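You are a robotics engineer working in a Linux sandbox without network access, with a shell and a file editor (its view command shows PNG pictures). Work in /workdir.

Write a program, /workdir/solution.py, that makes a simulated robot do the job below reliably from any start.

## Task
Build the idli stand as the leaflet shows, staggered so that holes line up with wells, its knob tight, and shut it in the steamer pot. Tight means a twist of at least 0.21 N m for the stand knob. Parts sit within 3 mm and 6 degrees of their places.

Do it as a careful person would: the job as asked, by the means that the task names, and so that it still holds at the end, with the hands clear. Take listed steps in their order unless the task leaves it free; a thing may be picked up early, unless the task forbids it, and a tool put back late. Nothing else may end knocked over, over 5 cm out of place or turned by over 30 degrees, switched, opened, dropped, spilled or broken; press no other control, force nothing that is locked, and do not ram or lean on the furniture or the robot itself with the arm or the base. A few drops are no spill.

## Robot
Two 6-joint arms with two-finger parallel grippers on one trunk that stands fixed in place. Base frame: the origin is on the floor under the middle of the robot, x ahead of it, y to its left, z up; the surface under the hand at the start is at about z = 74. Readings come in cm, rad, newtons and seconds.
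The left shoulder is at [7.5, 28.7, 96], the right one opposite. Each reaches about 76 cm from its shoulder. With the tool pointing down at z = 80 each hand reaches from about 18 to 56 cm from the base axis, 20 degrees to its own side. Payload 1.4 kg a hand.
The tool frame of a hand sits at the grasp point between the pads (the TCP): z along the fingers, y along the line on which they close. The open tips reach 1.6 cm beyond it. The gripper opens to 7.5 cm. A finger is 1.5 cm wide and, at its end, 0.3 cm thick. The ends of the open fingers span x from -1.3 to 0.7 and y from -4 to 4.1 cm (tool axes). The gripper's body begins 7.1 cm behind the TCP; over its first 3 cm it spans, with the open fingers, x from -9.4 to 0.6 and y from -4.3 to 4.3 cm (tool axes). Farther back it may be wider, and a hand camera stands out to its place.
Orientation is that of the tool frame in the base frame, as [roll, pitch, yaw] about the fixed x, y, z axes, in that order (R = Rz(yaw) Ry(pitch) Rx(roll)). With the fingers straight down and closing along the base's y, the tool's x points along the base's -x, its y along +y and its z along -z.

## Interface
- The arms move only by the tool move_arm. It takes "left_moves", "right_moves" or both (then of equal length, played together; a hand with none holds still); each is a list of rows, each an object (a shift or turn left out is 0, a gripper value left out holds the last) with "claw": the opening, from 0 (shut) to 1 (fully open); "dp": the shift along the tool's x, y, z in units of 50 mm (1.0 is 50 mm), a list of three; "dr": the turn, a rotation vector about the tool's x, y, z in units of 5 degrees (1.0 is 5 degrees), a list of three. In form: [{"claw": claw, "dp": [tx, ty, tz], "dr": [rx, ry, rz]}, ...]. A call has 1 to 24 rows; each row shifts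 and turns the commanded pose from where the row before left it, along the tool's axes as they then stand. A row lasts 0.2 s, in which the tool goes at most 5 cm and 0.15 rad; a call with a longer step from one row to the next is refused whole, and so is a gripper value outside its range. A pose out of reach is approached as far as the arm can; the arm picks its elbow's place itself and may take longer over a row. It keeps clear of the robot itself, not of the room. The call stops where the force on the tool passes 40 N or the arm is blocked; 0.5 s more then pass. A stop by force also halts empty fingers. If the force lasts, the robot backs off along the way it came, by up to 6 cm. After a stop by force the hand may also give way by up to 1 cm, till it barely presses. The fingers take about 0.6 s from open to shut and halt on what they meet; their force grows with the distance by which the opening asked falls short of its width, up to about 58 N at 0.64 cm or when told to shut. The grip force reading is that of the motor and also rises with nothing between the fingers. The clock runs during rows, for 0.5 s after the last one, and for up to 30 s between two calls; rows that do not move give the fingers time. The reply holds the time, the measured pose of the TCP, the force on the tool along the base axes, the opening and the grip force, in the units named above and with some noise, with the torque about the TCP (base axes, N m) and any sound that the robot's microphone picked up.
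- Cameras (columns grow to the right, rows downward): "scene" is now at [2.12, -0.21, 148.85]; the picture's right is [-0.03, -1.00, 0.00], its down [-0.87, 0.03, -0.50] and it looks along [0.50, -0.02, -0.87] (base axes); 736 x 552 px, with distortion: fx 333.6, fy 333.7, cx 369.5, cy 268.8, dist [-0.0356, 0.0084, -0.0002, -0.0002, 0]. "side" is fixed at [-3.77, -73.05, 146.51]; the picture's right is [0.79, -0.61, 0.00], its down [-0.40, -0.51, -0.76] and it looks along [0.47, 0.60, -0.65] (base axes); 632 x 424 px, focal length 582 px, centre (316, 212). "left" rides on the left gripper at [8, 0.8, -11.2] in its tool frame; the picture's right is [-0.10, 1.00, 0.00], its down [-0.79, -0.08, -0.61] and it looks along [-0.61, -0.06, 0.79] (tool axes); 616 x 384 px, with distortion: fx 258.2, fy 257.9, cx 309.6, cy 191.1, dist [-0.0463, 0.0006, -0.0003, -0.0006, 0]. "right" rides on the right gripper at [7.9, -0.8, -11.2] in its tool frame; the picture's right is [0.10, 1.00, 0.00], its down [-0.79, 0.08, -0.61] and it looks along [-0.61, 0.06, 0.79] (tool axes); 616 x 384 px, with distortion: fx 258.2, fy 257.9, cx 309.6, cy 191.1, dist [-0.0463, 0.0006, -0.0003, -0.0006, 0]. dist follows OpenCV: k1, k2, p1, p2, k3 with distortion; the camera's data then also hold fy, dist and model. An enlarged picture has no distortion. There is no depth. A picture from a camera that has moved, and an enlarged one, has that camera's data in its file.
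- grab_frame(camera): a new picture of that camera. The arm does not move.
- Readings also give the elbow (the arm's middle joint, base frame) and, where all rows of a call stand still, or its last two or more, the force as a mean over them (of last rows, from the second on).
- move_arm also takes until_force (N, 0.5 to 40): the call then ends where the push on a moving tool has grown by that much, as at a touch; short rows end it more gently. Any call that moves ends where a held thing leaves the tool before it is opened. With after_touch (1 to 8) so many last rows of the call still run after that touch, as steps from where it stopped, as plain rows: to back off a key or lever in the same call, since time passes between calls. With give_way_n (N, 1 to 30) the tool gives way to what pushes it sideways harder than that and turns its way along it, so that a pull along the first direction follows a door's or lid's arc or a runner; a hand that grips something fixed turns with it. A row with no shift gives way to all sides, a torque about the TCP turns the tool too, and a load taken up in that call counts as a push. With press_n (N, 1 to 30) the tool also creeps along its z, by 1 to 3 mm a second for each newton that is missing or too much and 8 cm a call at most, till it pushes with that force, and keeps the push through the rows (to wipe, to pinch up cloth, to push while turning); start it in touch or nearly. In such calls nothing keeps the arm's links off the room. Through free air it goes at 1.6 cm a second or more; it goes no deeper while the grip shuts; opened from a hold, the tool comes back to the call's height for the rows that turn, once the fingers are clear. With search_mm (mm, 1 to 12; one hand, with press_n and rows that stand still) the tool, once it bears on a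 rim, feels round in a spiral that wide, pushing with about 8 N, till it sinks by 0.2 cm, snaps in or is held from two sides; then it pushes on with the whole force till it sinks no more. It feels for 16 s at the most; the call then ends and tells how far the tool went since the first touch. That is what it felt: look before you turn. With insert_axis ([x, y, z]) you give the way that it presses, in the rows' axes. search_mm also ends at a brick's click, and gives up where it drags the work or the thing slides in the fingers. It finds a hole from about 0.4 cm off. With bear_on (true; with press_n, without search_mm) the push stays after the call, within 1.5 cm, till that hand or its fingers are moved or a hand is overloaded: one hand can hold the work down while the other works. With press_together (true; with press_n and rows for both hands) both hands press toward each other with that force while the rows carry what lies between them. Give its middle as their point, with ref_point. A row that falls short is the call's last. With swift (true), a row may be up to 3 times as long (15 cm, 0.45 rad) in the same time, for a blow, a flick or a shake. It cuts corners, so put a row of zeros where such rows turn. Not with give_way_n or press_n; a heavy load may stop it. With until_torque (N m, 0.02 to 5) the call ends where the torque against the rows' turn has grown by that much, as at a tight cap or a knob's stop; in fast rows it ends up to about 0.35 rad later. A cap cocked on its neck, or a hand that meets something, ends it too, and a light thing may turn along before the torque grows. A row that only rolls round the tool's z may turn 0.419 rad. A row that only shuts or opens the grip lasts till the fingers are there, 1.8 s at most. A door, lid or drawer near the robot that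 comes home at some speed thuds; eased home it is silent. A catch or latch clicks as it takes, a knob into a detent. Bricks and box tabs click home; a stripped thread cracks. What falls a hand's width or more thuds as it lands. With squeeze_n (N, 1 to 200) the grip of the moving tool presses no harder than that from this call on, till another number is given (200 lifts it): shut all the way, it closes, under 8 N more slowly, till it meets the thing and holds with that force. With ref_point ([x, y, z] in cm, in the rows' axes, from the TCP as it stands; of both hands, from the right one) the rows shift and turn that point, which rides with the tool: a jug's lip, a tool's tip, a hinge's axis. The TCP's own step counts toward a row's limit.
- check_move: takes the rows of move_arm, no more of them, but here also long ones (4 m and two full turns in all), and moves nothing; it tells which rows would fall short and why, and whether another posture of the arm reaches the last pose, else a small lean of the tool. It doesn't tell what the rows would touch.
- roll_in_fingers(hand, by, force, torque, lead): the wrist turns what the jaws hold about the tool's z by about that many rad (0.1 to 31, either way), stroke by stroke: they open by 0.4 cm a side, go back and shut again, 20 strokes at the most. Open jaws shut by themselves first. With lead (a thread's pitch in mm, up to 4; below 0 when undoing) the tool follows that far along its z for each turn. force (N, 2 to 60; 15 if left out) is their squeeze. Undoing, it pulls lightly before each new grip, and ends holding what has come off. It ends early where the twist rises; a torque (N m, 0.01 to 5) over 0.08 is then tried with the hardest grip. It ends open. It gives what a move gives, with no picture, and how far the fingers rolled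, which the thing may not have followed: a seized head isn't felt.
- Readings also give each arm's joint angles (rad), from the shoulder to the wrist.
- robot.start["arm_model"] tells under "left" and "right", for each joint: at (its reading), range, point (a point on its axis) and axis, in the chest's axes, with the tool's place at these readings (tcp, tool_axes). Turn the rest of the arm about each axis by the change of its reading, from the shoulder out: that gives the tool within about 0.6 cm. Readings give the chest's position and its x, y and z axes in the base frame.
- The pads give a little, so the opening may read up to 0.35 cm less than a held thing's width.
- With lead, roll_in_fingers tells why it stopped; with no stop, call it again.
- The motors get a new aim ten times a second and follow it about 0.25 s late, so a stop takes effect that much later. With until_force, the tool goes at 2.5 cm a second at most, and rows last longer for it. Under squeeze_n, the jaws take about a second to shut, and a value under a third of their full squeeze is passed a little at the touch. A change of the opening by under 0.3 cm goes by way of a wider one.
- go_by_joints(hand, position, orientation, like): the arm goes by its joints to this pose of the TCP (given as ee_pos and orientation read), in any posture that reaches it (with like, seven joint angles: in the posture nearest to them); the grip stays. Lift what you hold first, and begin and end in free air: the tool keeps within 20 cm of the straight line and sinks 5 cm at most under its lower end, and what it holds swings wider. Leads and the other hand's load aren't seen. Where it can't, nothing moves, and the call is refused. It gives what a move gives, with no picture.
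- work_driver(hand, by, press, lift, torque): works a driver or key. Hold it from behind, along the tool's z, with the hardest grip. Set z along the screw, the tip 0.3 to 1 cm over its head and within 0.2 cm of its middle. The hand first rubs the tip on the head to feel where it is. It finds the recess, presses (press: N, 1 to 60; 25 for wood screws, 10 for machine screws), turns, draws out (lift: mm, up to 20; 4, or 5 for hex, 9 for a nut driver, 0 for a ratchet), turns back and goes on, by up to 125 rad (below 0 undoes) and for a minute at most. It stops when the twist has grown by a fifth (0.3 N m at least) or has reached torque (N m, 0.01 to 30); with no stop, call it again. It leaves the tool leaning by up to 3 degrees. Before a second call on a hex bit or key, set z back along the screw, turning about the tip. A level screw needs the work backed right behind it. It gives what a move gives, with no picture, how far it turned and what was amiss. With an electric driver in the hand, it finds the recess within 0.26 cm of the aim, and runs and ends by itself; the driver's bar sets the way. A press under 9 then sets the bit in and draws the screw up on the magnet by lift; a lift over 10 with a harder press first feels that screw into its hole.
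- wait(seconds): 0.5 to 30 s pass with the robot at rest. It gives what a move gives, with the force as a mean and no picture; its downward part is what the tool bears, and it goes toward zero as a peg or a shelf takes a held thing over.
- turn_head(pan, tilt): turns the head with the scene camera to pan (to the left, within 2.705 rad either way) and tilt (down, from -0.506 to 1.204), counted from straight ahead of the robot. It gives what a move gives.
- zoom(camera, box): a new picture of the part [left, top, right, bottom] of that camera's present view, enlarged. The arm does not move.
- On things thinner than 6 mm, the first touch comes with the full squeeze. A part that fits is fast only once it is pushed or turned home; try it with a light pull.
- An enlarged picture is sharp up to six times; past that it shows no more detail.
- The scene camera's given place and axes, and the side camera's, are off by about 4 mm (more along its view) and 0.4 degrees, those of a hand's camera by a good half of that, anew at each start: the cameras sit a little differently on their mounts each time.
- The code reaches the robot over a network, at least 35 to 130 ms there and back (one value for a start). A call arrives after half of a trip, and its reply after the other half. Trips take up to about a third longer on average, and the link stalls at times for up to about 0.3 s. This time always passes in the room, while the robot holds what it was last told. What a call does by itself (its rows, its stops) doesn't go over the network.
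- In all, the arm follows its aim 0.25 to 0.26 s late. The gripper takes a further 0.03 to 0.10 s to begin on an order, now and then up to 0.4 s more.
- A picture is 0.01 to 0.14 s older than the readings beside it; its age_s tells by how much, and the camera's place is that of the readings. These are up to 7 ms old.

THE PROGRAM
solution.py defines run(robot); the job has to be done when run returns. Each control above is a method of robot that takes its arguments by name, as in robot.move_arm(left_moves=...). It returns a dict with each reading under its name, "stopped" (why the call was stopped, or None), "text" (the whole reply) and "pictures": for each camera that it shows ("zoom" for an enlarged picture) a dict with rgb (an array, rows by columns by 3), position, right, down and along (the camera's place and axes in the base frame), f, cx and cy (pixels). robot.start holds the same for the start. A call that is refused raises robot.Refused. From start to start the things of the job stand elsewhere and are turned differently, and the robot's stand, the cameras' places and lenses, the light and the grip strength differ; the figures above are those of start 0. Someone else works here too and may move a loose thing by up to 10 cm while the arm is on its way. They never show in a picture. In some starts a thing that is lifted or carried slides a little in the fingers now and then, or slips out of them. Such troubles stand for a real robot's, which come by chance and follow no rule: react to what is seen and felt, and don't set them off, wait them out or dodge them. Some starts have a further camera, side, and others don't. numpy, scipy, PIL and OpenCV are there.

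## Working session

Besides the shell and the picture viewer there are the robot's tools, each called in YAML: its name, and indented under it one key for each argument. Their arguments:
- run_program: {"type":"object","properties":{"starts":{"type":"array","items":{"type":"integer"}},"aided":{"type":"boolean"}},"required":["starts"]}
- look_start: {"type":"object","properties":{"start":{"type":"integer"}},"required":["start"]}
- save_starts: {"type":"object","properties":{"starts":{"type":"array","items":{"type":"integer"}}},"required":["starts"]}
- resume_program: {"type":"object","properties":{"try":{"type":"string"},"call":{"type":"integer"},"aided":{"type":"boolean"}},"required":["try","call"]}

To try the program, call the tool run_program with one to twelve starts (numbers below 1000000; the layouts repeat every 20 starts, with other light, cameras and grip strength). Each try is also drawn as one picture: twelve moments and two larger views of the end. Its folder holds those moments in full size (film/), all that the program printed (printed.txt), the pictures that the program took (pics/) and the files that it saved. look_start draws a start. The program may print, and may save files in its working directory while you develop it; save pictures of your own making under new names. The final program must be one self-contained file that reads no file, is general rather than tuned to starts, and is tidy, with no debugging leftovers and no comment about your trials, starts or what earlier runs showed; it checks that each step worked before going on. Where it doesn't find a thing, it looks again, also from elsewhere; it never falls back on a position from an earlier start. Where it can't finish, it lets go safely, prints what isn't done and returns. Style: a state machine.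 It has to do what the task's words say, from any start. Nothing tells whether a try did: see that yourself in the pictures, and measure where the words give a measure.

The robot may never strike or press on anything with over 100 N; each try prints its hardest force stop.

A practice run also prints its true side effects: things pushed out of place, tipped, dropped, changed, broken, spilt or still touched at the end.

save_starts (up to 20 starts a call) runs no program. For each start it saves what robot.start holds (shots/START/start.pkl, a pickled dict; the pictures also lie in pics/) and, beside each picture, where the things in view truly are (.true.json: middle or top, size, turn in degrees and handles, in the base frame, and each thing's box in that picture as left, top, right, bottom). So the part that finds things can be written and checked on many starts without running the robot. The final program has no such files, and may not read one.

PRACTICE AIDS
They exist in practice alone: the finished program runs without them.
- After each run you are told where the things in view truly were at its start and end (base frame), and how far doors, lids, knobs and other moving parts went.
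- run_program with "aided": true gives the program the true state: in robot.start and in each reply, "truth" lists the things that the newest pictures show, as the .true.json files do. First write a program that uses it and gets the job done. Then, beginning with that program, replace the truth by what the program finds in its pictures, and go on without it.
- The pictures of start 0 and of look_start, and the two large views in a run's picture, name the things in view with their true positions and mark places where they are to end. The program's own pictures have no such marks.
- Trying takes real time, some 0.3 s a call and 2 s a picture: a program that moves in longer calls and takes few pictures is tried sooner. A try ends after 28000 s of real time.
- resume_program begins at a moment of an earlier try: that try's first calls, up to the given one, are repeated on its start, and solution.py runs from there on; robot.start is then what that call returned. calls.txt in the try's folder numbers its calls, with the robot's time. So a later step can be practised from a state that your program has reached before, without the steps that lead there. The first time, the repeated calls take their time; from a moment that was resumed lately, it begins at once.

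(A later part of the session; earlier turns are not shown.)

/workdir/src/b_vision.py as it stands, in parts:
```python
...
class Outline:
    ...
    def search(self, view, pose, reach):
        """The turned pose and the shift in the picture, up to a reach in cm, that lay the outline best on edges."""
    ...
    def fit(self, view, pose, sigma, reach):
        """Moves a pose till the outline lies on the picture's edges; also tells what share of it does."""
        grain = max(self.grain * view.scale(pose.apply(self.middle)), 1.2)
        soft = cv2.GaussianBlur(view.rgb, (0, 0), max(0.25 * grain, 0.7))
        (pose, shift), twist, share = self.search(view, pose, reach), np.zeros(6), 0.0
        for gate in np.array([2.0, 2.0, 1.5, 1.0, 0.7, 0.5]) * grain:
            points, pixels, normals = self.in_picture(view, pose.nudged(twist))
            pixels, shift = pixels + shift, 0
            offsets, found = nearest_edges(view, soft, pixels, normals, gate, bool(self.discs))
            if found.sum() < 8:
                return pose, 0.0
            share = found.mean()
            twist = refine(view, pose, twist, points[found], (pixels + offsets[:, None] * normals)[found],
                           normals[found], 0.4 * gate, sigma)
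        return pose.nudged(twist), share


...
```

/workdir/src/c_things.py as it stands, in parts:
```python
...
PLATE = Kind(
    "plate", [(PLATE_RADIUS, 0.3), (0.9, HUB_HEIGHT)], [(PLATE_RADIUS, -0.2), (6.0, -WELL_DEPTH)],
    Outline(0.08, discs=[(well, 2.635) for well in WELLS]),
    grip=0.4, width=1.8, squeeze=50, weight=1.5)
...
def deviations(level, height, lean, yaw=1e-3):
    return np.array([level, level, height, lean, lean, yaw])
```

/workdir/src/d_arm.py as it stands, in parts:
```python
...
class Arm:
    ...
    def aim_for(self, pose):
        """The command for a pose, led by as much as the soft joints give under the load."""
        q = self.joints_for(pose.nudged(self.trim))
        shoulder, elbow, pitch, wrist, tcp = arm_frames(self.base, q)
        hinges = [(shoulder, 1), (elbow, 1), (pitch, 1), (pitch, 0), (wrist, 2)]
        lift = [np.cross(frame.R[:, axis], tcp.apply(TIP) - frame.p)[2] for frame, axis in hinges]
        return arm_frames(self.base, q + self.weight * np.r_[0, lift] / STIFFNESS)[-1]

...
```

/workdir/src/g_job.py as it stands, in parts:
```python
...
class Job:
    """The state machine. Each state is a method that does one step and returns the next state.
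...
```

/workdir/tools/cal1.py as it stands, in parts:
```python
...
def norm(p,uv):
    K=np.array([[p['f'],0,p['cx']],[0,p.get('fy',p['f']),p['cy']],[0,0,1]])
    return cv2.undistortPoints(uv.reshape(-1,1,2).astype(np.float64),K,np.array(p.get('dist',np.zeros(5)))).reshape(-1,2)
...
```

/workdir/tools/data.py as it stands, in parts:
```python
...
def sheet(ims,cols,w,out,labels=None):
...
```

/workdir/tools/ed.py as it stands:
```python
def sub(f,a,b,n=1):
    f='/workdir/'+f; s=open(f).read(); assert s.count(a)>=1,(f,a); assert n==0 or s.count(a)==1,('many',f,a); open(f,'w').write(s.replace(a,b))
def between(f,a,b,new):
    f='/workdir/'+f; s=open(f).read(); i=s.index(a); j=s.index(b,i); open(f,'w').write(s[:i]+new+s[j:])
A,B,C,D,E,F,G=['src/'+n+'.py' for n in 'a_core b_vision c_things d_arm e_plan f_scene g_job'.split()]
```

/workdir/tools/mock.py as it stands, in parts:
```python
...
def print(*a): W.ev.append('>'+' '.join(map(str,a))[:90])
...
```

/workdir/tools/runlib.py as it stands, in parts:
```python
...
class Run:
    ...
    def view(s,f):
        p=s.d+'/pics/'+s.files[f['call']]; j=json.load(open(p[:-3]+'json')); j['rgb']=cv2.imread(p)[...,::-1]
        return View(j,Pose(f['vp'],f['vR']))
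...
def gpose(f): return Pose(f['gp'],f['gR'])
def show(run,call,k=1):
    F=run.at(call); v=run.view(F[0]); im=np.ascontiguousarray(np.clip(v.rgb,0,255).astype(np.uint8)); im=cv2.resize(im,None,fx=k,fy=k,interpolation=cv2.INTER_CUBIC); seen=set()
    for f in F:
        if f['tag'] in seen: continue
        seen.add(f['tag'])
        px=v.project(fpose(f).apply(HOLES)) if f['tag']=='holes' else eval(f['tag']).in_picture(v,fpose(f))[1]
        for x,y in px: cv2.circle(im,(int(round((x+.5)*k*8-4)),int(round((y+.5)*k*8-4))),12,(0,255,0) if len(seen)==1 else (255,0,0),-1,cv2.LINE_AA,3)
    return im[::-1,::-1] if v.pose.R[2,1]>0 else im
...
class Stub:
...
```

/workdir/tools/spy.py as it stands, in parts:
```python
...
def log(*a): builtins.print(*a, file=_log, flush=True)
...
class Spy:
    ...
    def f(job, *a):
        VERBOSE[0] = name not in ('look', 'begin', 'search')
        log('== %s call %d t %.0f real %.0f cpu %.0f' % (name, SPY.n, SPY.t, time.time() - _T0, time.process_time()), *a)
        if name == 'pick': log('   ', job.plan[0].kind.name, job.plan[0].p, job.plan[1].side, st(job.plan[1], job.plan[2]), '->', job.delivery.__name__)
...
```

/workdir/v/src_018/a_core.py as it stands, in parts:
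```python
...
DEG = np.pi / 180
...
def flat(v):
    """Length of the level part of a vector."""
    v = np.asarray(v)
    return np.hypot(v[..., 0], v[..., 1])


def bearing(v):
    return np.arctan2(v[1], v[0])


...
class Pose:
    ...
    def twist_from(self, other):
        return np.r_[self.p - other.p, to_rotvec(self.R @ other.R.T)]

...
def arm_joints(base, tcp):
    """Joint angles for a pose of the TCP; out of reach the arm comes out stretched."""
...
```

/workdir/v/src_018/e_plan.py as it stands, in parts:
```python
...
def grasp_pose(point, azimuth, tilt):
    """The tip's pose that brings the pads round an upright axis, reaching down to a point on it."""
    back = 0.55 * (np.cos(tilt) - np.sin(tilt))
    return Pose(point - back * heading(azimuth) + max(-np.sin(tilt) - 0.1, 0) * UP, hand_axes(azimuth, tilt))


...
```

```bash
cd /workdir; cat > tools/knob.py <<'E'
import re,sys
for s in sys.argv[1:]:
    print('-----',s); on=False; out=''
    for l in open(f'/workdir/runs/{s}/log.txt'):
        n=lambda k:[float(x) for x in re.search(k+r' ?\[(.*?)\]',l).group(1).split()]
        if l.startswith('== '):
            w=l.split()[1]; on=w in('screw','tighten')
            if on or w=='recover' and out: out+='\n'+' '.join(l.split()[1:6])+(l.split('cpu')[1][3:60].rstrip() if w=='recover' else '')+': '
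        elif on and 'fit PLATE' in l: out+='<y%s s%s'%(l.split('yaw ')[1].split()[0],l.split()[-1][1:])
        elif on and 'sight' in l: out+=' %.1f,%.1f> '%tuple(n('plate')[:2])
        elif on and l.startswith('    turn -'): out+='T%.2f(z%.1f) '%(n('T')[2],n(r'\d')[2]) if abs(int(l.split()[1]))>20 else '%.2f/%.1f '%(n('T')[2],n(r'\d')[2])
    print(out.replace('0.','.') if 0 else out)
E
python3 tools/knob.py 019_start41 019_start44 019_start43 019_start46 019_start47
```

```text
----- 019_start41

screw call 385 t 408: <y-11 s.83 45.4,-14.3> <y-11 s.81 45.4,-14.2> T0.06(z90.5) <y-14 s.80 45.6,-14.2> T0.05(z90.4) <y-16 s.74 45.8,-14.1> T0.07(z90.5) <y-19 s.79 46.0,-14.1> T0.09(z90.5) <y-20 s.77 46.1,-14.2> T0.05(z90.6) <y-24 s.76 46.3,-14.0> 
tighten call 422 t 492: 0.12/90.0 0.12/90.0 0.09/90.0 0.12/90.0 0.09/90.0 0.08/90.0 0.05/90.0 0.08/90.0 <y-24 s.78 46.4,-14.0> 0.13/90.2 0.13/90.2 0.12/90.2 0.11/90.2 0.09/90.2 0.06/90.1 0.01/90.2 0.05/90.2 <y-24 s.76 46.5,-14.0> 0.15/89.7 0.16/89.6 0.11/89.7 0.12/89.7 0.12/89.7 0.15/89.6 0.09/89.6 0.13/89.6 <y-25 s.74 46.6,-14.0> 
recover call 487 t 578 the knob doesn't get tight: 
screw call 499 t 590: <y-24 s.87 46.6,-14.1> <y-24 s.79 46.6,-14.1> T0.09(z90.7) <y-27 s.49 46.6,-14.1> T0.06(z90.7) <y-27 s.77 46.8,-14.0> T0.04(z90.3) <y-31 s.78 47.0,-14.0> T0.08(z90.5) <y-33 s.74 47.1,-14.0> T0.09(z90.4) <y-34 s.78 47.3,-14.0> T0.09(z90.4) <y-37 s.76 47.5,-13.9> 
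tighten call 541 t 687: 0.10/90.3 0.18/90.3 0.10/90.3 0.13/90.3 0.14/90.3 0.16/90.3 0.08/90.3 0.26/90.3 <y-44 s.74 47.6,-13.9> 0.32/89.8 0.41/89.8 0.56/89.9 
recover call 621 t 779 the right arm was stopped: out of reach: 
recover call 673 t 827 the right arm was stopped: out of reach: 
----- 019_start44

screw call 470 t 444: <y11 s.82 44.1,-4.7> <y11 s.68 44.1,-4.7> T0.05(z90.6) <y10 s.69 44.2,-4.7> T0.09(z90.2) <y10 s.67 44.2,-4.7> T0.06(z90.6) <y9 s.67 44.3,-4.7> T0.06(z90.5) <y8 s.68 44.3,-4.7> T0.07(z90.6) <y8 s.68 44.3,-4.7> T0.07(z90.7) <y7 s.66 44.4,-4.7> T0.12(z90.6) <y7 s.67 44.4,-4.6> T0.06(z90.6) <y7 s.67 44.4,-4.6> T0.06(z90.6) <y6 s.68 44.4,-4.6> T0.05(z90.5) <y6 s.67 44.5,-4.6> T0.08(z90.6) <y4 s.68 44.5,-4.6> T0.10(z90.6) <y4 s.65 44.5,-4.5> T0.09(z90.5) <y3 s.66 44.6,-4.6> T0.17(z90.6) <y51 s.44 44.7,-4.8> 
tighten call 557 t 647: 0.29/89.9 0.26/89.9 0.35/89.9 0.47/89.9 
recover call 666 t 753 the right arm was stopped: stopped in row 2 (right hand): 
----- 019_start43

screw call 699 t 603: <y-49 s.72 47.1,3.9> <y-49 s.84 47.0,3.7> T0.10(z90.8) <y-54 s.56 47.3,3.5> T0.10(z90.7) <y-56 s.81 47.5,3.5> T0.07(z90.8) <y-58 s.80 47.7,3.5> T0.09(z90.7) <y-61 s.81 48.0,3.4> T0.09(z90.4) <y-62 s.78 48.1,3.5> 
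tighten call 741 t 687: 0.08/90.5 0.07/90.5 0.14/90.4 0.10/90.4 0.09/90.4 0.11/90.4 0.11/90.4 0.09/90.4 <y-63 s.84 48.3,3.4> 0.12/89.9 0.13/89.9 0.13/89.9 0.11/89.8 0.02/89.8 0.07/89.8 0.10/89.9 0.08/89.9 <y-63 s.81 48.4,3.3> 0.13/89.3 0.16/89.3 0.13/89.3 0.13/89.2 
recover call 794 t 758 the left arm was stopped: stopped in row 1 (left hand):: 
screw call 813 t 771: <y56 s.67 48.6,3.4> <y56 s.83 48.5,3.2> T0.06(z90.8) <y52 s.48 48.8,3.1> T0.07(z90.7) <y49 s.53 49.0,3.0> T0.06(z90.9) <y47 s.52 49.3,3.0> T0.13(z91.0) <y40 s.58 49.8,2.9> 
tighten call 848 t 843: 0.08/90.3 0.08/90.3 0.09/90.3 0.11/90.3 0.13/90.3 0.05/90.2 0.11/90.2 0.06/90.3 <y38 s.53 50.2,2.9> 0.13/89.8 0.12/89.8 0.09/89.8 0.14/89.8 0.12/89.6 0.09/89.6 0.08/89.7 0.10/89.8 <y37 s.57 50.5,2.8> 
recover call 899 t 907 the left arm was stopped: stopped in row 1 (left hand):: 
screw call 919 t 923: <y35 s.71 50.8,2.9> <y35 s.91 50.8,2.7> T0.07(z90.4) <y32 s.88 51.1,2.7> T0.11(z91.1) <y25 s.58 51.5,2.5> T0.11(z91.9) <y8 s.51 52.3,1.8> 
tighten call 947 t 981: 0.15/90.4 0.12/90.4 0.11/90.3 0.14/90.2 0.10/90.1 
recover call 957 t 995 the left arm was stopped: stopped in row 5 (left hand):: 
screw call 974 t 1006: <y-52 s.63 57.7,1.8> <y-52 s.73 57.8,1.9> T0.13(z90.3) <y-92 s.63 57.8,1.1> 
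tighten call 988 t 1032: 0.23/89.8 0.18/89.8 0.31/89.8 0.16/89.8 0.25/89.7 0.19/89.8 <y-122 s.46 58.6,0.5> 
recover call 1007 t 1058 the fingers have not closed on the knob: 
recover call 1009 t 1060 the left arm was stopped: out of reach: 
screw call 1024 t 1070: <y-3 s.50 59.3,1.0> <y-3 s.56 59.2,0.9> T0.20(z90.6) <y-43 s.54 59.0,0.4> 
tighten call 1040 t 1095: 
----- 019_start46

screw call 383 t 404: <y-16 s.78 51.7,-13.7> <y-16 s.77 51.7,-13.7> T0.08(z90.2) <y-17 s.78 51.8,-13.6> T0.14(z90.4) <y-20 s.79 52.0,-13.5> T0.03(z90.0) <y-22 s.82 52.1,-13.3> T0.09(z90.1) <y-23 s.81 52.1,-13.3> T0.09(z90.3) <y-23 s.80 52.1,-13.3> T0.07(z90.3) <y-23 s.82 52.1,-13.2> T0.09(z90.6) <y-26 s.87 52.4,-13.2> T0.08(z90.3) <y-31 s.82 52.7,-13.0> 
tighten call 440 t 526: 0.07/89.8 0.05/89.8 0.10/89.8 0.16/89.7 0.17/89.8 0.15/89.8 0.12/89.8 0.10/89.8 <y-32 s.79 52.8,-12.8> 0.06/89.3 0.12/89.2 0.13/89.2 0.08/89.2 0.10/89.2 0.09/89.2 0.10/89.2 0.10/89.3 <y-33 s.79 53.1,-12.8> 
recover call 491 t 591 the right arm was stopped: stopped in row 1 (right hand): 
screw call 509 t 609: <y-33 s.82 53.0,-12.7> <y-33 s.84 53.1,-12.8> T0.11(z90.3) <y-39 s.54 53.6,-12.7> T0.08(z89.8) <y-40 s.60 53.7,-12.6> T0.10(z90.6) <y-50 s.47 54.4,-12.6> 
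tighten call 534 t 661: 0.13/90.3 0.13/90.3 0.18/90.3 0.14/90.3 0.12/90.3 0.11/90.3 0.11/90.3 0.09/90.3 <y-55 s.31
recover call 552 t 686 the plate is not where it was: 
screw call 564 t 698: <y48 s.73 55.8,-10.9> <y48 s.78 55.9,-10.9> T0.14(z90.3) <y44 s.57 56.0,-10.8> T0.08(z90.1) <y42 s.57 56.2,-10.8> T0.12(z90.2) <y34 s.47 56.8,-10.8> 
tighten call 592 t 748: 0.21/89.6 0.12/89.6 0.17/89.6 0.12/89.6 0.23/89.6 0.26/89.6 0.35/89.6 0.27/89.6 <y7 s.35
recover call 610 t 772 the plate is not where it was: 
screw call 621 t 782: <y7 s.70 58.1,-10.3> <y7 s.77 58.2,-10.1> T0.14(z90.3) <y28 s.72 58.8,-10.4> 
tighten call 636 t 810: 0.17/89.4 0.28/89.4 0.30/89.3 
recover call 644 t 821 the right arm was stopped: stopped in row 5 (right hand): 
screw call 659 t 832: <y-2 s.68 60.9,-8.6> <y-2 s.78 61.0,-8.7> T0.19(z89.9) <y-61 s.82 61.2,-8.9> 
tighten call 674 t 857: 0.32/89.0 0.35/89.0 
recover call 681 t 866 the right arm was stopped: stopped in row 5 (right hand): 
screw call 695 t 878: 
recover call 695 t 878 no hand can turn the knob: 
screw call 702 t 878: 
recover call 702 t 878 no hand can turn the knob: 
screw call 709 t 878: 
recover call 709 t 878 no hand can turn the knob: 
----- 019_start47

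screw call 463 t 493: <y9 s.63 53.1,-3.8> <y9 s.70 53.3,-3.8> T0.13(z90.5) <y7 s.41 53.4,-3.8> T0.10(z90.6) <y4 s.49 53.6,-4.0> T0.12(z90.4) <y-4 s.41 54.2,-4.0> 
tighten call 492 t 542: 0.07/89.9 0.07/89.9 0.05/89.9 0.09/89.9 0.04/89.9 0.04/89.9 0.02/89.9 0.12/89.9 <y-7 s.32
recover call 510 t 566 the plate is not where it was: 
screw call 521 t 575: <y-7 s.36
recover call 524 t 583 the plate is not where it was: 
screw call 533 t 590: <y-9 s.56 54.6,-2.8> <y-9 s.62 54.9,-3.0> T0.12(z90.5) <y-14 s.60 55.2,-2.7> T0.10(z89.8) <y-15 s.73 55.3,-2.7> T0.12(z90.2) <y-16 s.75 55.3,-2.5> T0.13(z90.3) <y-18 s.76 55.5,-2.4> T0.11(z90.4) <y-24 s.50 55.7,-2.2> 
tighten call 574 t 660: 0.09/89.4 0.05/89.4 0.12/89.5 0.04/89.5 0.06/89.4 0.05/89.4 -0.02/89.5 0.01/89.5 <y-26 s.46 56.0,-1.9> 0.07/89.1 0.08/88.8 0.05/88.7 0.03/88.7 0.03/88.8 0.01/88.9 -0.01/88.9 -0.05/89.2 <y-27 s.53 56.4,-1.6> 
recover call 624 t 724 the right arm was stopped: stopped in row 2 (right hand): 
screw call 654 t 763: 
recover call 655 t 767 something holds the right arm back: 
recover call 730 t 838 the next part can't be found or reached: 
recover call 801 t 901 the next part can't be found or reached: 
recover call 870 t 963 the next part can't be found or reached: 
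recover call 940 t 1024 the next part can't be found or reached: 
```

```bash
cd /workdir; cat > v/w1.py <<'E'
exec(open('/workdir/tools/runlib.py').read())
r=Run('019_start47'); print(r.n)
F=[f for f in r.fits if f['tag']=='PLATE.outline' and f['vp'][2]<140 and f['call']>463]
print([(f['call'],round(f['share'],2)) for f in F[:8]])
sheet([show(r,f['call']) for f in (F[1],F[2],F[4],F[5])],2,700,'v/a.png')
for f in F[:7]:
    p,sh=PLATE.outline.fit(r.view(f),gpose(f),deviations(.5,.5,.05,.1),1.2); print(f['call'],f['p'],'%.2f'%f['share'],p.p,p.R[:2,2]/DEG,'%.2f'%sh)
E
python3 v/w1.py
```

```text
(468, 468)
[(466, np.float64(0.63)), (469, np.float64(0.7)), (475, np.float64(0.41)), (482, np.float64(0.49)), (489, np.float64(0.41)), (510, np.float64(0.32)), (524, np.float64(0.36)), (536, np.float64(0.56))]
466 [53.13 -3.82 87.21] 0.63 [53.13 -3.82 87.21] [0.34 0.36] 0.63
469 [53.29 -3.8  87.14] 0.70 [53.29 -3.8  87.14] [-0.01  0.08] 0.70
475 [53.39 -3.76 87.36] 0.41 [53.4  -3.74 87.4 ] [ 0.96 -1.25] 0.47
482 [53.63 -3.96 87.48] 0.49 [53.64 -3.96 87.48] [ 1.62 -0.27] 0.50
489 [54.18 -3.98 87.56] 0.41 [54.18 -3.99 87.58] [ 0.41 -1.19] 0.42
510 [54.53 -4.02 87.9 ] 0.32 [54.54 -3.99 87.88] [ 1.88 -0.92] 0.32
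524 [54.54 -2.96 87.38] 0.36 [54.54 -2.98 87.38] [-1.61  0.73] 0.36
```

View /workdir/v/a.png

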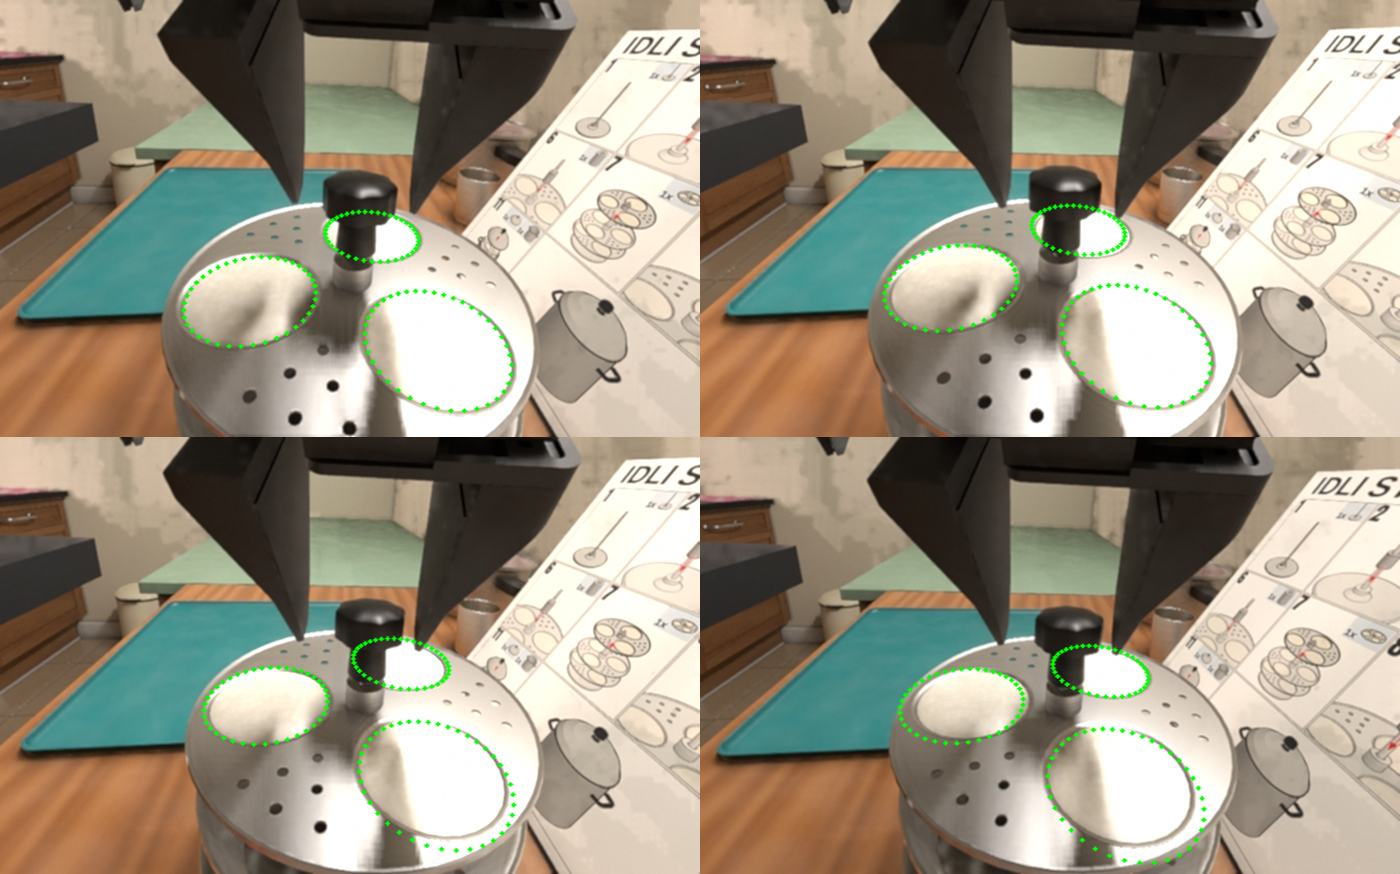

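```bash
cd /workdir; python3 - <<'E'
exec(open('/workdir/tools/ed.py').read())
sub(B,'''        for gate in np.array([2.0, 2.0, 1.5, 1.0, 0.7, 0.5]) * grain:''','''        for gate in np.array([7.0, 5.0, 3.0] * bool(self.discs) + [2.0, 2.0, 1.5, 1.0, 0.7, 0.5]) * grain:''')
E
cat > v/w2.py <<'E'
exec(open('/workdir/tools/runlib.py').read())
for s in (47,43,46,41):
    r=Run(f'019_start{s}')
    F=[f for f in r.fits if f['tag']=='PLATE.outline' and f['vp'][2]<140 and f['gp'][2]>86 and f['reach']>1]
    R=[(f['share'],*PLATE.outline.fit(r.view(f),gpose(f),f['sigma'],f['reach'])) for f in F]
    print(s,' '.join('%.2f>%.2f(%.1f)'%(a,b,p.p[2]) for a,p,b in R if a<.65), 'min',min(b for a,p,b in R))
r=Run('019_start47'); job=Job(Stub(r.dev['start']))
for tag,side,p,w in (('47 ok',1,(56,-1.9),26),('47 blk',1,(56.4,-1.6),32),('41 ok',1,(46.5,-14),32),('43 4ok blk',0,(48.4,3.3),32),('43 ok',0,(50.2,2.9),26),('43 blk',0,(50.5,2.8),32),('43 5ok blk',0,(52.3,1.8),20),('43 ok',0,(57.8,1.1),20),('46 blk',1,(53.1,-12.8),32),('46 ok',1,(56.8,-10.8),20),('46 3ok blk',1,(58.8,-10.4),20),('46 2ok blk',1,(61.2,-8.9),20)):
    a=job.arms[side]; a.weight=-w; P=np.r_[p,90.5]; g=grasp_pose(P,bearing(P-a.base)+30*DEG,25*DEG); aim=a.aim_for(g); a.weight=0; z=a.aim_for(g)
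    print(tag,w,'reach %.0f'%flat(P-a.base),'defl %.1f cm %.1f deg'%(np.linalg.norm(aim.p-z.p),np.linalg.norm(aim.twist_from(z)[3:])/DEG),(arm_joints(a.base,aim)-arm_joints(a.base,z))/DEG)
E
python3 v/w2.py; sed -n 1,400p runs/019_start46/log.txt >/dev/null; awk '/== tighten call 636/,/== screw call 659/' runs/019_start46/log.txt | grep -v "^       " | cut -c1-150| sed 's/  */ /g'
```

```text
47 0.63>0.63(87.2) 0.41>0.64(87.1) 0.49>0.68(87.2) 0.41>0.69(87.1) 0.32>0.51(87.4) 0.36>0.38(87.4) 0.56>0.56(87.2) 0.62>0.62(87.2) 0.60>0.75(87.1) 0.50>0.76(87.1) 0.46>0.71(87.1) 0.53>0.48(87.2) min 0.38333333333333336
43 0.56>0.79(87.6) 0.48>0.84(87.6) 0.53>0.84(87.6) 0.52>0.84(87.6) 0.58>0.53(87.6) 0.53>0.52(87.7) 0.57>0.53(87.7) 0.58>0.83(87.6) 0.51>0.50(87.8) 0.63>0.64(87.5) 0.63>0.62(87.5) 0.46>0.51(87.9) 0.50>0.38(87.9) 0.56>0.58(87.6) 0.54>0.70(87.5) min 0.38333333333333336
46 0.54>0.83(87.0) 0.60>0.80(87.0) 0.47>0.56(87.3) 0.31>0.30(87.7) 0.57>0.76(87.0) 0.57>0.78(87.0) 0.47>0.44(87.4) 0.35>0.48(87.4) min 0.3
41 0.49>0.77(87.3) min 0.7416666666666667
47 ok 26 reach 57 defl 12.3 cm 17.7 deg [-0.   10.26  4.78  2.47  2.22  0.07]
47 blk 32 reach 58 defl 15.1 cm 21.7 deg [-0.   12.57  6.03  2.96  2.72  0.08]
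41 ok 32 reach 44 defl 11.6 cm 19.4 deg [0.   9.52 7.02 2.6  2.78 0.08]
43 4ok blk 32 reach 50 defl 13.6 cm 20.9 deg [ 0.   11.02  7.09  2.63  2.75  0.08]
43 ok 26 reach 52 defl 11.6 cm 17.3 deg [0.   9.28 5.75 2.14 2.23 0.07]
43 blk 32 reach 52 defl 14.3 cm 21.4 deg [ 0.   11.49  7.07  2.63  2.74  0.08]
43 5ok blk 20 reach 54 defl 9.4 cm 13.6 deg [-0.    7.47  4.34  1.65  1.71  0.05]
43 ok 20 reach 59 defl 9.6 cm 13.6 deg [0.   8.   3.55 1.97 1.7  0.05]
46 blk 32 reach 50 defl 13.7 cm 20.9 deg [ 0.   11.03  7.09  2.63  2.75  0.08]
46 ok 20 reach 54 defl 9.4 cm 13.6 deg [0.   7.49 4.33 1.65 1.71 0.05]
46 3ok blk 20 reach 56 defl 9.5 cm 13.5 deg [0.   7.94 3.52 1.97 1.71 0.05]
46 2ok blk 20 reach 59 defl 9.6 cm 13.6 deg [0.   7.99 3.55 1.97 1.7  0.05]
== tighten call 636 t 810 real 2997 cpu 44
 grip 637 opening 2.83 [ 58.71 -10.59 89.9 ] lag [ 0.08 0.09 0.31 -0.09 -0.57 -0.22] F [-2.1 -1.6 0.1] T [ 0.01 -0.07 -0.02]
 turn -12 641 [ 58.9 -10.21 89.36] lag [-0.13 -0.28 0.85 -1.59 -0.22 -1.38] F [-1.5 -1.1 19.5] T [-0.04 -0.15 0.17]
 turn -12 642 [59.43 -9.78 89.39] lag [-0.67 -0.71 0.82 -2.56 1.11 -2.2 ] F [-3.2 -0.5 18.5] T [ 0.03 -0.14 0.28]
 turn -12 643 [59.81 -9.36 89.34] lag [-1.06 -1.12 0.87 -2.67 2.22 -3.08] F [-0.5 -0.6 18. ] T [ 0.06 -0.01 0.3 ]
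 ! 644 move_arm stopped in row 5 (right hand): the arm was blocked; the commanded pose is now the measured one ['stopped in row 5 (right hand): the a
== recover call 644 t 821 real 3040 cpu 44 the right arm was stopped: stopped in row 5 (right hand): the arm was blocked; the commanded pose is now th
 grip 648 opening 4.50 [60.68 -8.67 89.94] lag [ 0.02 -0.1 -0.03 -0.15 0.3 0.11] F [0.9 0.2 0.9] T [-0.05 0. 0.03]
== look call 648 t 826 real 3059 cpu 44
 slide 649 [60.38 -8.99 92.61] lag [ 0.32 0.21 1.18 0.45 -1.64 0.48] F [-7.6 -2.6 -2.8] T [ 0.02 -0.08 0. ]
 state at call 651
 scene tiers 4 top_spacer False covered False plates 0 spacers 0 knob False
== screw call 659 t 832 real 3089 cpu 46
```

```bash
cd /workdir && wc -l src/* && cat src/a_core.py && cat tools/build.sh && ls runs | tail -20
```

```text
  152 src/a_core.py
  293 src/b_vision.py
   94 src/c_things.py
  247 src/d_arm.py
  239 src/e_plan.py
  218 src/f_scene.py
  600 src/g_job.py
 1843 total
"""Builds an idli stand as its leaflet shows and shuts it in the steamer pot.

Lengths are in cm and angles in rad. The world frame is the robot's base frame as the head
camera sees it, levelled on the plates that lie on the tray.
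"""
import contextlib
import itertools
import time

import cv2
import numpy as np
from scipy.optimize import least_squares
from scipy.spatial import cKDTree
from scipy.spatial.transform import Rotation

UP = np.array([0.0, 0.0, 1.0])
DEG = np.pi / 180
TABLE = 74.0
TRAY_FLOOR = 0.4


class Trouble(Exception):
    """A step did not work; the state machine looks again and may try it anew."""


# ---------------------------------------------------------------- geometry

def rot_x(a):
    c, s = np.cos(a), np.sin(a)
    return np.array([[1.0, 0, 0], [0, c, -s], [0, s, c]])


def rot_y(a):
    c, s = np.cos(a), np.sin(a)
    return np.array([[c, 0, s], [0, 1.0, 0], [-s, 0, c]])


def rot_z(a):
    c, s = np.cos(a), np.sin(a)
    return np.array([[c, -s, 0], [s, c, 0], [0, 0, 1.0]])


def from_rotvec(v):
    return cv2.Rodrigues(np.asarray(v, float))[0]


def to_rotvec(m):
    return Rotation.from_matrix(m).as_rotvec()


def wrap(a, period=2 * np.pi):
    return (a + period / 2) % period - period / 2


def flat(v):
    """Length of the level part of a vector."""
    v = np.asarray(v)
    return np.hypot(v[..., 0], v[..., 1])


def bearing(v):
    return np.arctan2(v[1], v[0])


def heading(a):
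    return np.array([np.cos(a), np.sin(a), 0.0])


def ring(radius, z, count=12):
    angles = np.arange(count) * 2 * np.pi / count
    return np.column_stack([radius * np.cos(angles), radius * np.sin(angles), np.full(count, float(z))])


class Pose:
    """A rigid frame: its origin p and its axes, the columns of R."""

    def __init__(self, p, R=None):
        self.p = np.array(p, float)
        self.R = np.eye(3) if R is None else np.array(R, float)

    def __matmul__(self, other):
        return Pose(self.p + self.R @ other.p, self.R @ other.R)

    def inverse(self):
        return Pose(-self.R.T @ self.p, self.R.T)

    def apply(self, points):
        return np.asarray(points, float) @ self.R.T + self.p

    def local(self, points):
        return (np.asarray(points, float) - self.p) @ self.R

    def shifted(self, by):
        return Pose(self.p + by, self.R)

    def nudged(self, twist):
        """Shifted by twist[:3] and turned about its origin by twist[3:], along the world's axes."""
        return Pose(self.p + twist[:3], from_rotvec(twist[3:]) @ self.R)

    def twist_from(self, other):
        return np.r_[self.p - other.p, to_rotvec(self.R @ other.R.T)]

    @property
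    def yaw(self):
        return np.arctan2(self.R[1, 0] - self.R[0, 1], self.R[0, 0] + self.R[1, 1])

    @property
    def lean(self):
        return np.arccos(np.clip(self.R[2, 2], -1, 1))


def hand_axes(azimuth, tilt):
    """Tool axes with the fingers closing level and leaning from straight down toward an azimuth."""
    return rot_z(azimuth) @ rot_y(np.pi - tilt)


# ---------------------------------------------------------------- kinematics

UPPER_ARM = 26.4
FOREARM = np.array([-6.0, 0.0, 24.5])
WRIST_LINK = 7.4
WRIST_TO_TCP = np.array([4.41, 0.0, 16.63])
JOINT_LOW = np.array([-2.58, -1.535, 0.45, -1.535, -1.535, -2.059])
JOINT_HIGH = np.array([2.58, 2.059, 3.054, 1.535, 1.535, 2.059])


def arm_frames(base, q):
    """Frames of the shoulder, the elbow, the two wrist joints and the TCP."""
    shoulder = Pose(base + 2.0 * heading(q[0]), rot_z(q[0]) @ rot_y(q[1]))
    elbow = Pose(shoulder.p + UPPER_ARM * shoulder.R[:, 2], shoulder.R @ rot_y(q[2]))
    pitch = Pose(elbow.apply(FOREARM), elbow.R @ rot_y(q[3]))
    wrist = Pose(pitch.p + WRIST_LINK * pitch.R[:, 2], pitch.R @ rot_x(q[4]) @ rot_z(q[5]))
    return shoulder, elbow, pitch, wrist, Pose(wrist.apply(WRIST_TO_TCP), wrist.R)


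def arm_joints(base, tcp):
    """Joint angles for a pose of the TCP; out of reach the arm comes out stretched."""
    wrist = tcp.apply(-WRIST_TO_TCP) - base
    swing = bearing(wrist)
    m = rot_z(-swing) @ tcp.R
    pitch = np.arctan2(m[0, 2], m[2, 2]) % (2 * np.pi)
    out = flat(wrist) - 2.0 - WRIST_LINK * np.sin(pitch)
    up = wrist[2] - WRIST_LINK * np.cos(pitch)
    fore = np.hypot(FOREARM[0], FOREARM[2])
    cos_bend = (out ** 2 + up ** 2 - UPPER_ARM ** 2 - fore ** 2) / (2 * UPPER_ARM * fore)
    bend = np.arccos(np.clip(cos_bend, -1, 1))
    lift = np.arctan2(out, up) - np.arctan2(fore * np.sin(bend), UPPER_ARM + fore * np.cos(bend))
    elbow = bend - np.arctan2(FOREARM[0], FOREARM[2])
    return np.array([swing, lift, elbow, pitch - lift - elbow,
                     -np.arcsin(np.clip(m[1, 2], -1, 1)), np.arctan2(m[1, 0], m[1, 1])])


#!/bin/bash
cd /workdir; cat src/*.py "$@" > solution.py; python3 -m py_compile solution.py && rm -rf __pycache__
015_start9
016_start9
017_start20
017_start21
017_start23
017_start25
017_start26
017_start28
017_start32
017_start35
018_start40
018_start42
018_start44
018_start47
019_start41
019_start43
019_start44
019_start45
019_start46
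019_start47
```

```bash
cd /workdir && cat src/d_arm.py
```

```text
# ---------------------------------------------------------------- the arms

FULL_OPENING = 7.5
STIFFNESS = np.array([8000, 8000, 8000, 4000, 1000, 1000])  # N cm to the rad
TIP = np.array([0.7, 0.0, 1.6])  # between the fingers' foremost corners, in the TCP's frame

# Joint offsets, base shift, camera shift, camera turn and the give of four joints under gravity.
ERROR_MEAN = np.r_[np.zeros(15), np.array([0.2, 0.3, 0.5, 0.1]) * DEG]
ERROR_SIGMA = np.r_[np.array([0.7, 1, 1, 4, 3, 4]) * DEG, 1.5, 1, 1, [0.3] * 3,
                    [0.3 * DEG] * 3, np.array([0.2, 0.5, 0.4, 0.3]) * DEG]


class Arm:
    """One arm with its gripper and camera. Poses given to it are those of the fingers' tip.

    load is the thing that it holds, with its pose in the tip's frame; way_out is the pose to which
    it has to withdraw before it may go anywhere else.
    """

    def __init__(self, robot, side):
        self.robot, self.side = robot, side
        start = robot.start
        axis = start["arm_model"][side]["point"][0]
        self.base = np.array([axis[0], axis[1], 0.0]) + start["chest position"]
        self.error = ERROR_MEAN.copy()
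        self.take_readings(start)
        self.aim, self.goal = self.reading, self.pose
        self.trim = np.zeros(6)
        self.weight = 0.0
        self.load = self.way_out = None
        self.parked = self.adrift = self.shaking = False
        self.mount = self.reading.inverse() @ picture_pose(start["pictures"][side])
        self.lens = View(start["pictures"][side], Pose(np.zeros(3)))

    def take_readings(self, reply):
        turn = Rotation.from_euler("xyz", reply[self.side + "_orientation"])
        self.reading = Pose(reply[self.side + "_ee_pos"], turn.as_matrix())
        self.opening = reply[self.side + "_gripper_width"]
        self.force = np.array(reply[self.side + "_force"])
        self.angles = list(reply[self.side + "_joint angles"])
        self.torque = np.array(reply[self.side + "_wrist_torque"])
        self.stopped = reply["stopped"] or ("out of reach" if "out of reach" in reply["text"] else None)

    # From the motors' readings to true poses and back.

    @staticmethod
    def joint_errors(q, error):
        fore = q[1] + q[2]
        hand = np.sin(fore + q[3]) * np.cos(q[4])
        elbow = 0.98 * np.sin(fore) - 0.24 * np.cos(fore) + 0.3 * hand
        loads = np.array([1.3 * np.sin(q[1]) + elbow, elbow, hand, np.sin(q[4])])
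        return error[:6] + np.r_[0, loads * error[15:], 0]

    def true_tcp(self, reading, error):
        q = arm_joints(self.base, reading)
        return arm_frames(self.base + error[6:9], q + self.joint_errors(q, error))[-1]

    def true_mount(self, error):
        return self.mount.nudged(error[9:15])

    def camera_pose(self, reading, error):
        return self.true_tcp(reading, error) @ self.true_mount(error)

    def joints_for(self, pose):
        """The motors' angles that bring the tip to a pose."""
        q = arm_joints(self.base + self.error[6:9], pose @ Pose(-TIP))
        return q - self.joint_errors(q - self.error[:6], self.error)

    def margin(self, pose):
        """How far the nearest joint stays from its end at a pose; below 0 out of reach."""
        q = self.joints_for(pose)
        return min((q - JOINT_LOW).min(), (JOINT_HIGH - q).min())

    @property
    def pose(self):
        return self.true_tcp(self.reading, self.error) @ Pose(TIP)

    @property
    def eye(self):
        """The camera's pose in the tip's frame."""
        return Pose(-TIP) @ self.true_mount(self.error)

    # Moving.

    def aim_for(self, pose):
        """The command for a pose, led by as much as the soft joints give under the load."""
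        q = self.joints_for(pose.nudged(self.trim))
        shoulder, elbow, pitch, wrist, tcp = arm_frames(self.base, q)
        hinges = [(shoulder, 1), (elbow, 1), (pitch, 1), (pitch, 0), (wrist, 2)]
        lift = [np.cross(frame.R[:, axis], tcp.apply(TIP) - frame.p)[2] for frame, axis in hinges]
        return arm_frames(self.base, q + self.weight * np.r_[0, lift] / STIFFNESS)[-1]

    def rows_through(self, aims):
        steps = [last.inverse() @ aim for last, aim in zip([self.aim] + aims, aims)]
        return [{"dp": (step.p / 5).tolist(), "dr": (to_rotvec(step.R) / (5 * DEG)).tolist()} for step in steps]

    def allows(self, poses):
        """Asks the robot whether the arm can pass through the poses."""
        rows = self.rows_through([self.aim_for(pose) for pose in poses[::-len(poses) // 20][::-1]])
        return "fall short" not in self.robot.check_move(**{self.side + "_moves": rows})["text"]

    def send(self, rows, **options):
        self.take_readings(self.robot.move_arm(**{self.side + "_moves": rows}, **options))
        self.parked, self.shaking = False, True
        if self.stopped:
            self.aim, self.goal, self.trim, self.adrift = self.reading, self.pose, np.zeros(6), True
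        if self.load and self.opening < max(self.load.kind.width - 0.9, 0.15):
            name, self.load, self.weight = self.load.kind.name, None, 0.0
            raise Trouble(f"the {name} has slipped out of the fingers")
        if self.stopped and "until_torque" not in options:
            raise Trouble(f"the {self.side} arm was stopped: {self.stopped}")

    def realign(self):
        """After a stop the robot's own aim is not known; in free air this sets it anew."""
        angles = Rotation.from_matrix(self.aim.R).as_euler("xyz")
        self.take_readings(self.robot.go_by_joints(hand=self.side, position=self.aim.p.tolist(),
                                                   orientation=angles.tolist(), like=self.angles))
        self.adrift = False

    def follow(self, poses, opening=None, **options):
        """Passes through the poses, one to a row."""
        aims = []
        for pose in poses:
            last = aims[-1] if aims else self.aim
            twist = self.aim_for(pose).twist_from(last)
            count = int(max(np.linalg.norm(twist[:3]) / 4.8, np.linalg.norm(twist[3:]) / 0.145)) + 1
            aims += [last.nudged(twist * (k + 1) / count) for k in range(count)]
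        self.goal = poses[-1]
        for first in range(0, len(aims), 24):
            rows = self.rows_through(aims[first:first + 24])
            self.aim = aims[first:first + 24][-1]
            if opening is not None:
                rows[0]["claw"] = opening / FULL_OPENING
            self.send(rows, **options)
            if self.stopped:
                return

    def slide(self, to, speed=8.0, **options):
        """Goes straight to a pose, at a speed in cm a second."""
        twist = to.twist_from(self.goal)
        length = max(np.linalg.norm(twist[:3]), 25 * np.linalg.norm(twist[3:]))
        count = int(length / (0.2 * speed)) + 1
        self.follow([self.goal.nudged(twist * (k + 1) / count) for k in range(count)], **options)

    @property
    def lag(self):
        """The twist from where the tip is to where it should be."""
        return self.goal.twist_from(self.pose)

    def turn_about(self, point, angle, step=8 * DEG, **options):
        """Swings the hand about the upright through a point."""
        angles = np.linspace(0, angle, int(abs(angle) / step) + 2)[1:]
        self.follow([Pose(point, rot_z(a)) @ self.goal.shifted(-point) for a in angles], **options)

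    def settle(self, within=0.07, tries=4):
        """In free air, leads the command by what the joints fall short, till the tip is at its goal."""
        for _ in range(tries):
            if np.linalg.norm(self.lag[:3]) < within:
                break
            if np.linalg.norm(self.lag[:3]) > 3.0:
                raise Trouble(f"something holds the {self.side} arm back")
            self.trim = self.trim + np.clip(0.8 * self.lag, -1.5, 1.5)
            self.follow([self.goal] * 2)

    def sink(self, pose, heights):
        """Comes down through some heights over a pose, in free air up to the last.

        As the joints keep their way, so does their friction: what they fall short in one step is
        made up for in the next.
        """
        for height in heights:
            self.trim = self.trim + np.clip(0.9 * self.lag, -0.8, 0.8)
            self.slide(pose.shifted(height * UP), 5)

    def bear(self, weight):
        """Takes up a weight in newtons where the hand is; below 0 it presses down."""
        for step in np.linspace(self.weight, weight, int(np.ceil(abs(weight - self.weight) / 7.5)) + 1)[1:]:
            slight, self.weight = abs(step - self.weight) < 0.5, step
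            if not slight:
                self.follow([self.goal] * 2)

    def grip(self, opening, **options):
        self.send([{"claw": opening / FULL_OPENING}, {}], **options)

    @property
    def load_pose(self):
        return self.pose @ self.load.pose

    def tip_for(self, pose):
        """The tip's pose that brings the load to a pose."""
        return pose @ self.load.pose.inverse()

    # Looking.

    def look(self, point, radius):
        """An enlarged view of a ball about a point, taken once the hand has come to rest."""
        if self.shaking:
            time.sleep(0.3)
            self.shaking = False
        self.lens.pose = self.camera_pose(self.reading, self.error)
        picture = take_picture(self.robot, self.side, self.lens, point, radius)
        self.reading = picture_pose(picture) @ self.mount.inverse()
        return View(picture, self.camera_pose(self.reading, self.error))

    def calibrate(self, sightings):
        """Fits the arm's errors to pairs of a reading and the camera's true pose."""
        noise = np.r_[[0.1] * 3, [0.15 * DEG] * 3]

        def misfit(error):
            misses = [self.camera_pose(reading, error).twist_from(seen) / noise for reading, seen in sightings]
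            return np.r_[np.concatenate(misses), (error - ERROR_MEAN) / ERROR_SIGMA]

        fit = least_squares(misfit, self.error, x_scale=ERROR_SIGMA, loss="soft_l1", f_scale=2.0)
        self.error = fit.x
        self.goal = self.true_tcp(self.aim, self.error) @ Pose(TIP)
        return np.abs(fit.fun[:6 * len(sightings)]).reshape(-1, 6).max(1)


def take_picture(robot, camera, lens, point=None, radius=None):
    if point is None:
        return robot.grab_frame(camera=camera)["pictures"][camera]
    half = np.clip(radius * lens.scale(point), lens.size[1] / 12, lens.size[1] / 2) * lens.size / lens.size[1]
    middle = np.clip(lens.project(point), half, lens.size - half)
    box = np.r_[middle - half, middle + half]
    return robot.zoom(camera=camera, box=[int(round(v)) for v in box])["pictures"]["zoom"]


class Head:
    """The scene camera; level is the correction that its given pose needs."""

    def __init__(self, robot):
        self.robot = robot
        self.level = Pose(np.zeros(3))
        self.lens = View(robot.start["pictures"]["scene"], picture_pose(robot.start["pictures"]["scene"]))

    def look(self, point=None, radius=None):
        picture = take_picture(self.robot, "scene", self.lens, point, radius)
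        view = View(picture, self.level @ picture_pose(picture))
        if point is None:
            self.lens = view
        return view

    def correct(self, by):
        self.level = by @ self.level
        self.lens.pose = by @ self.lens.pose
```

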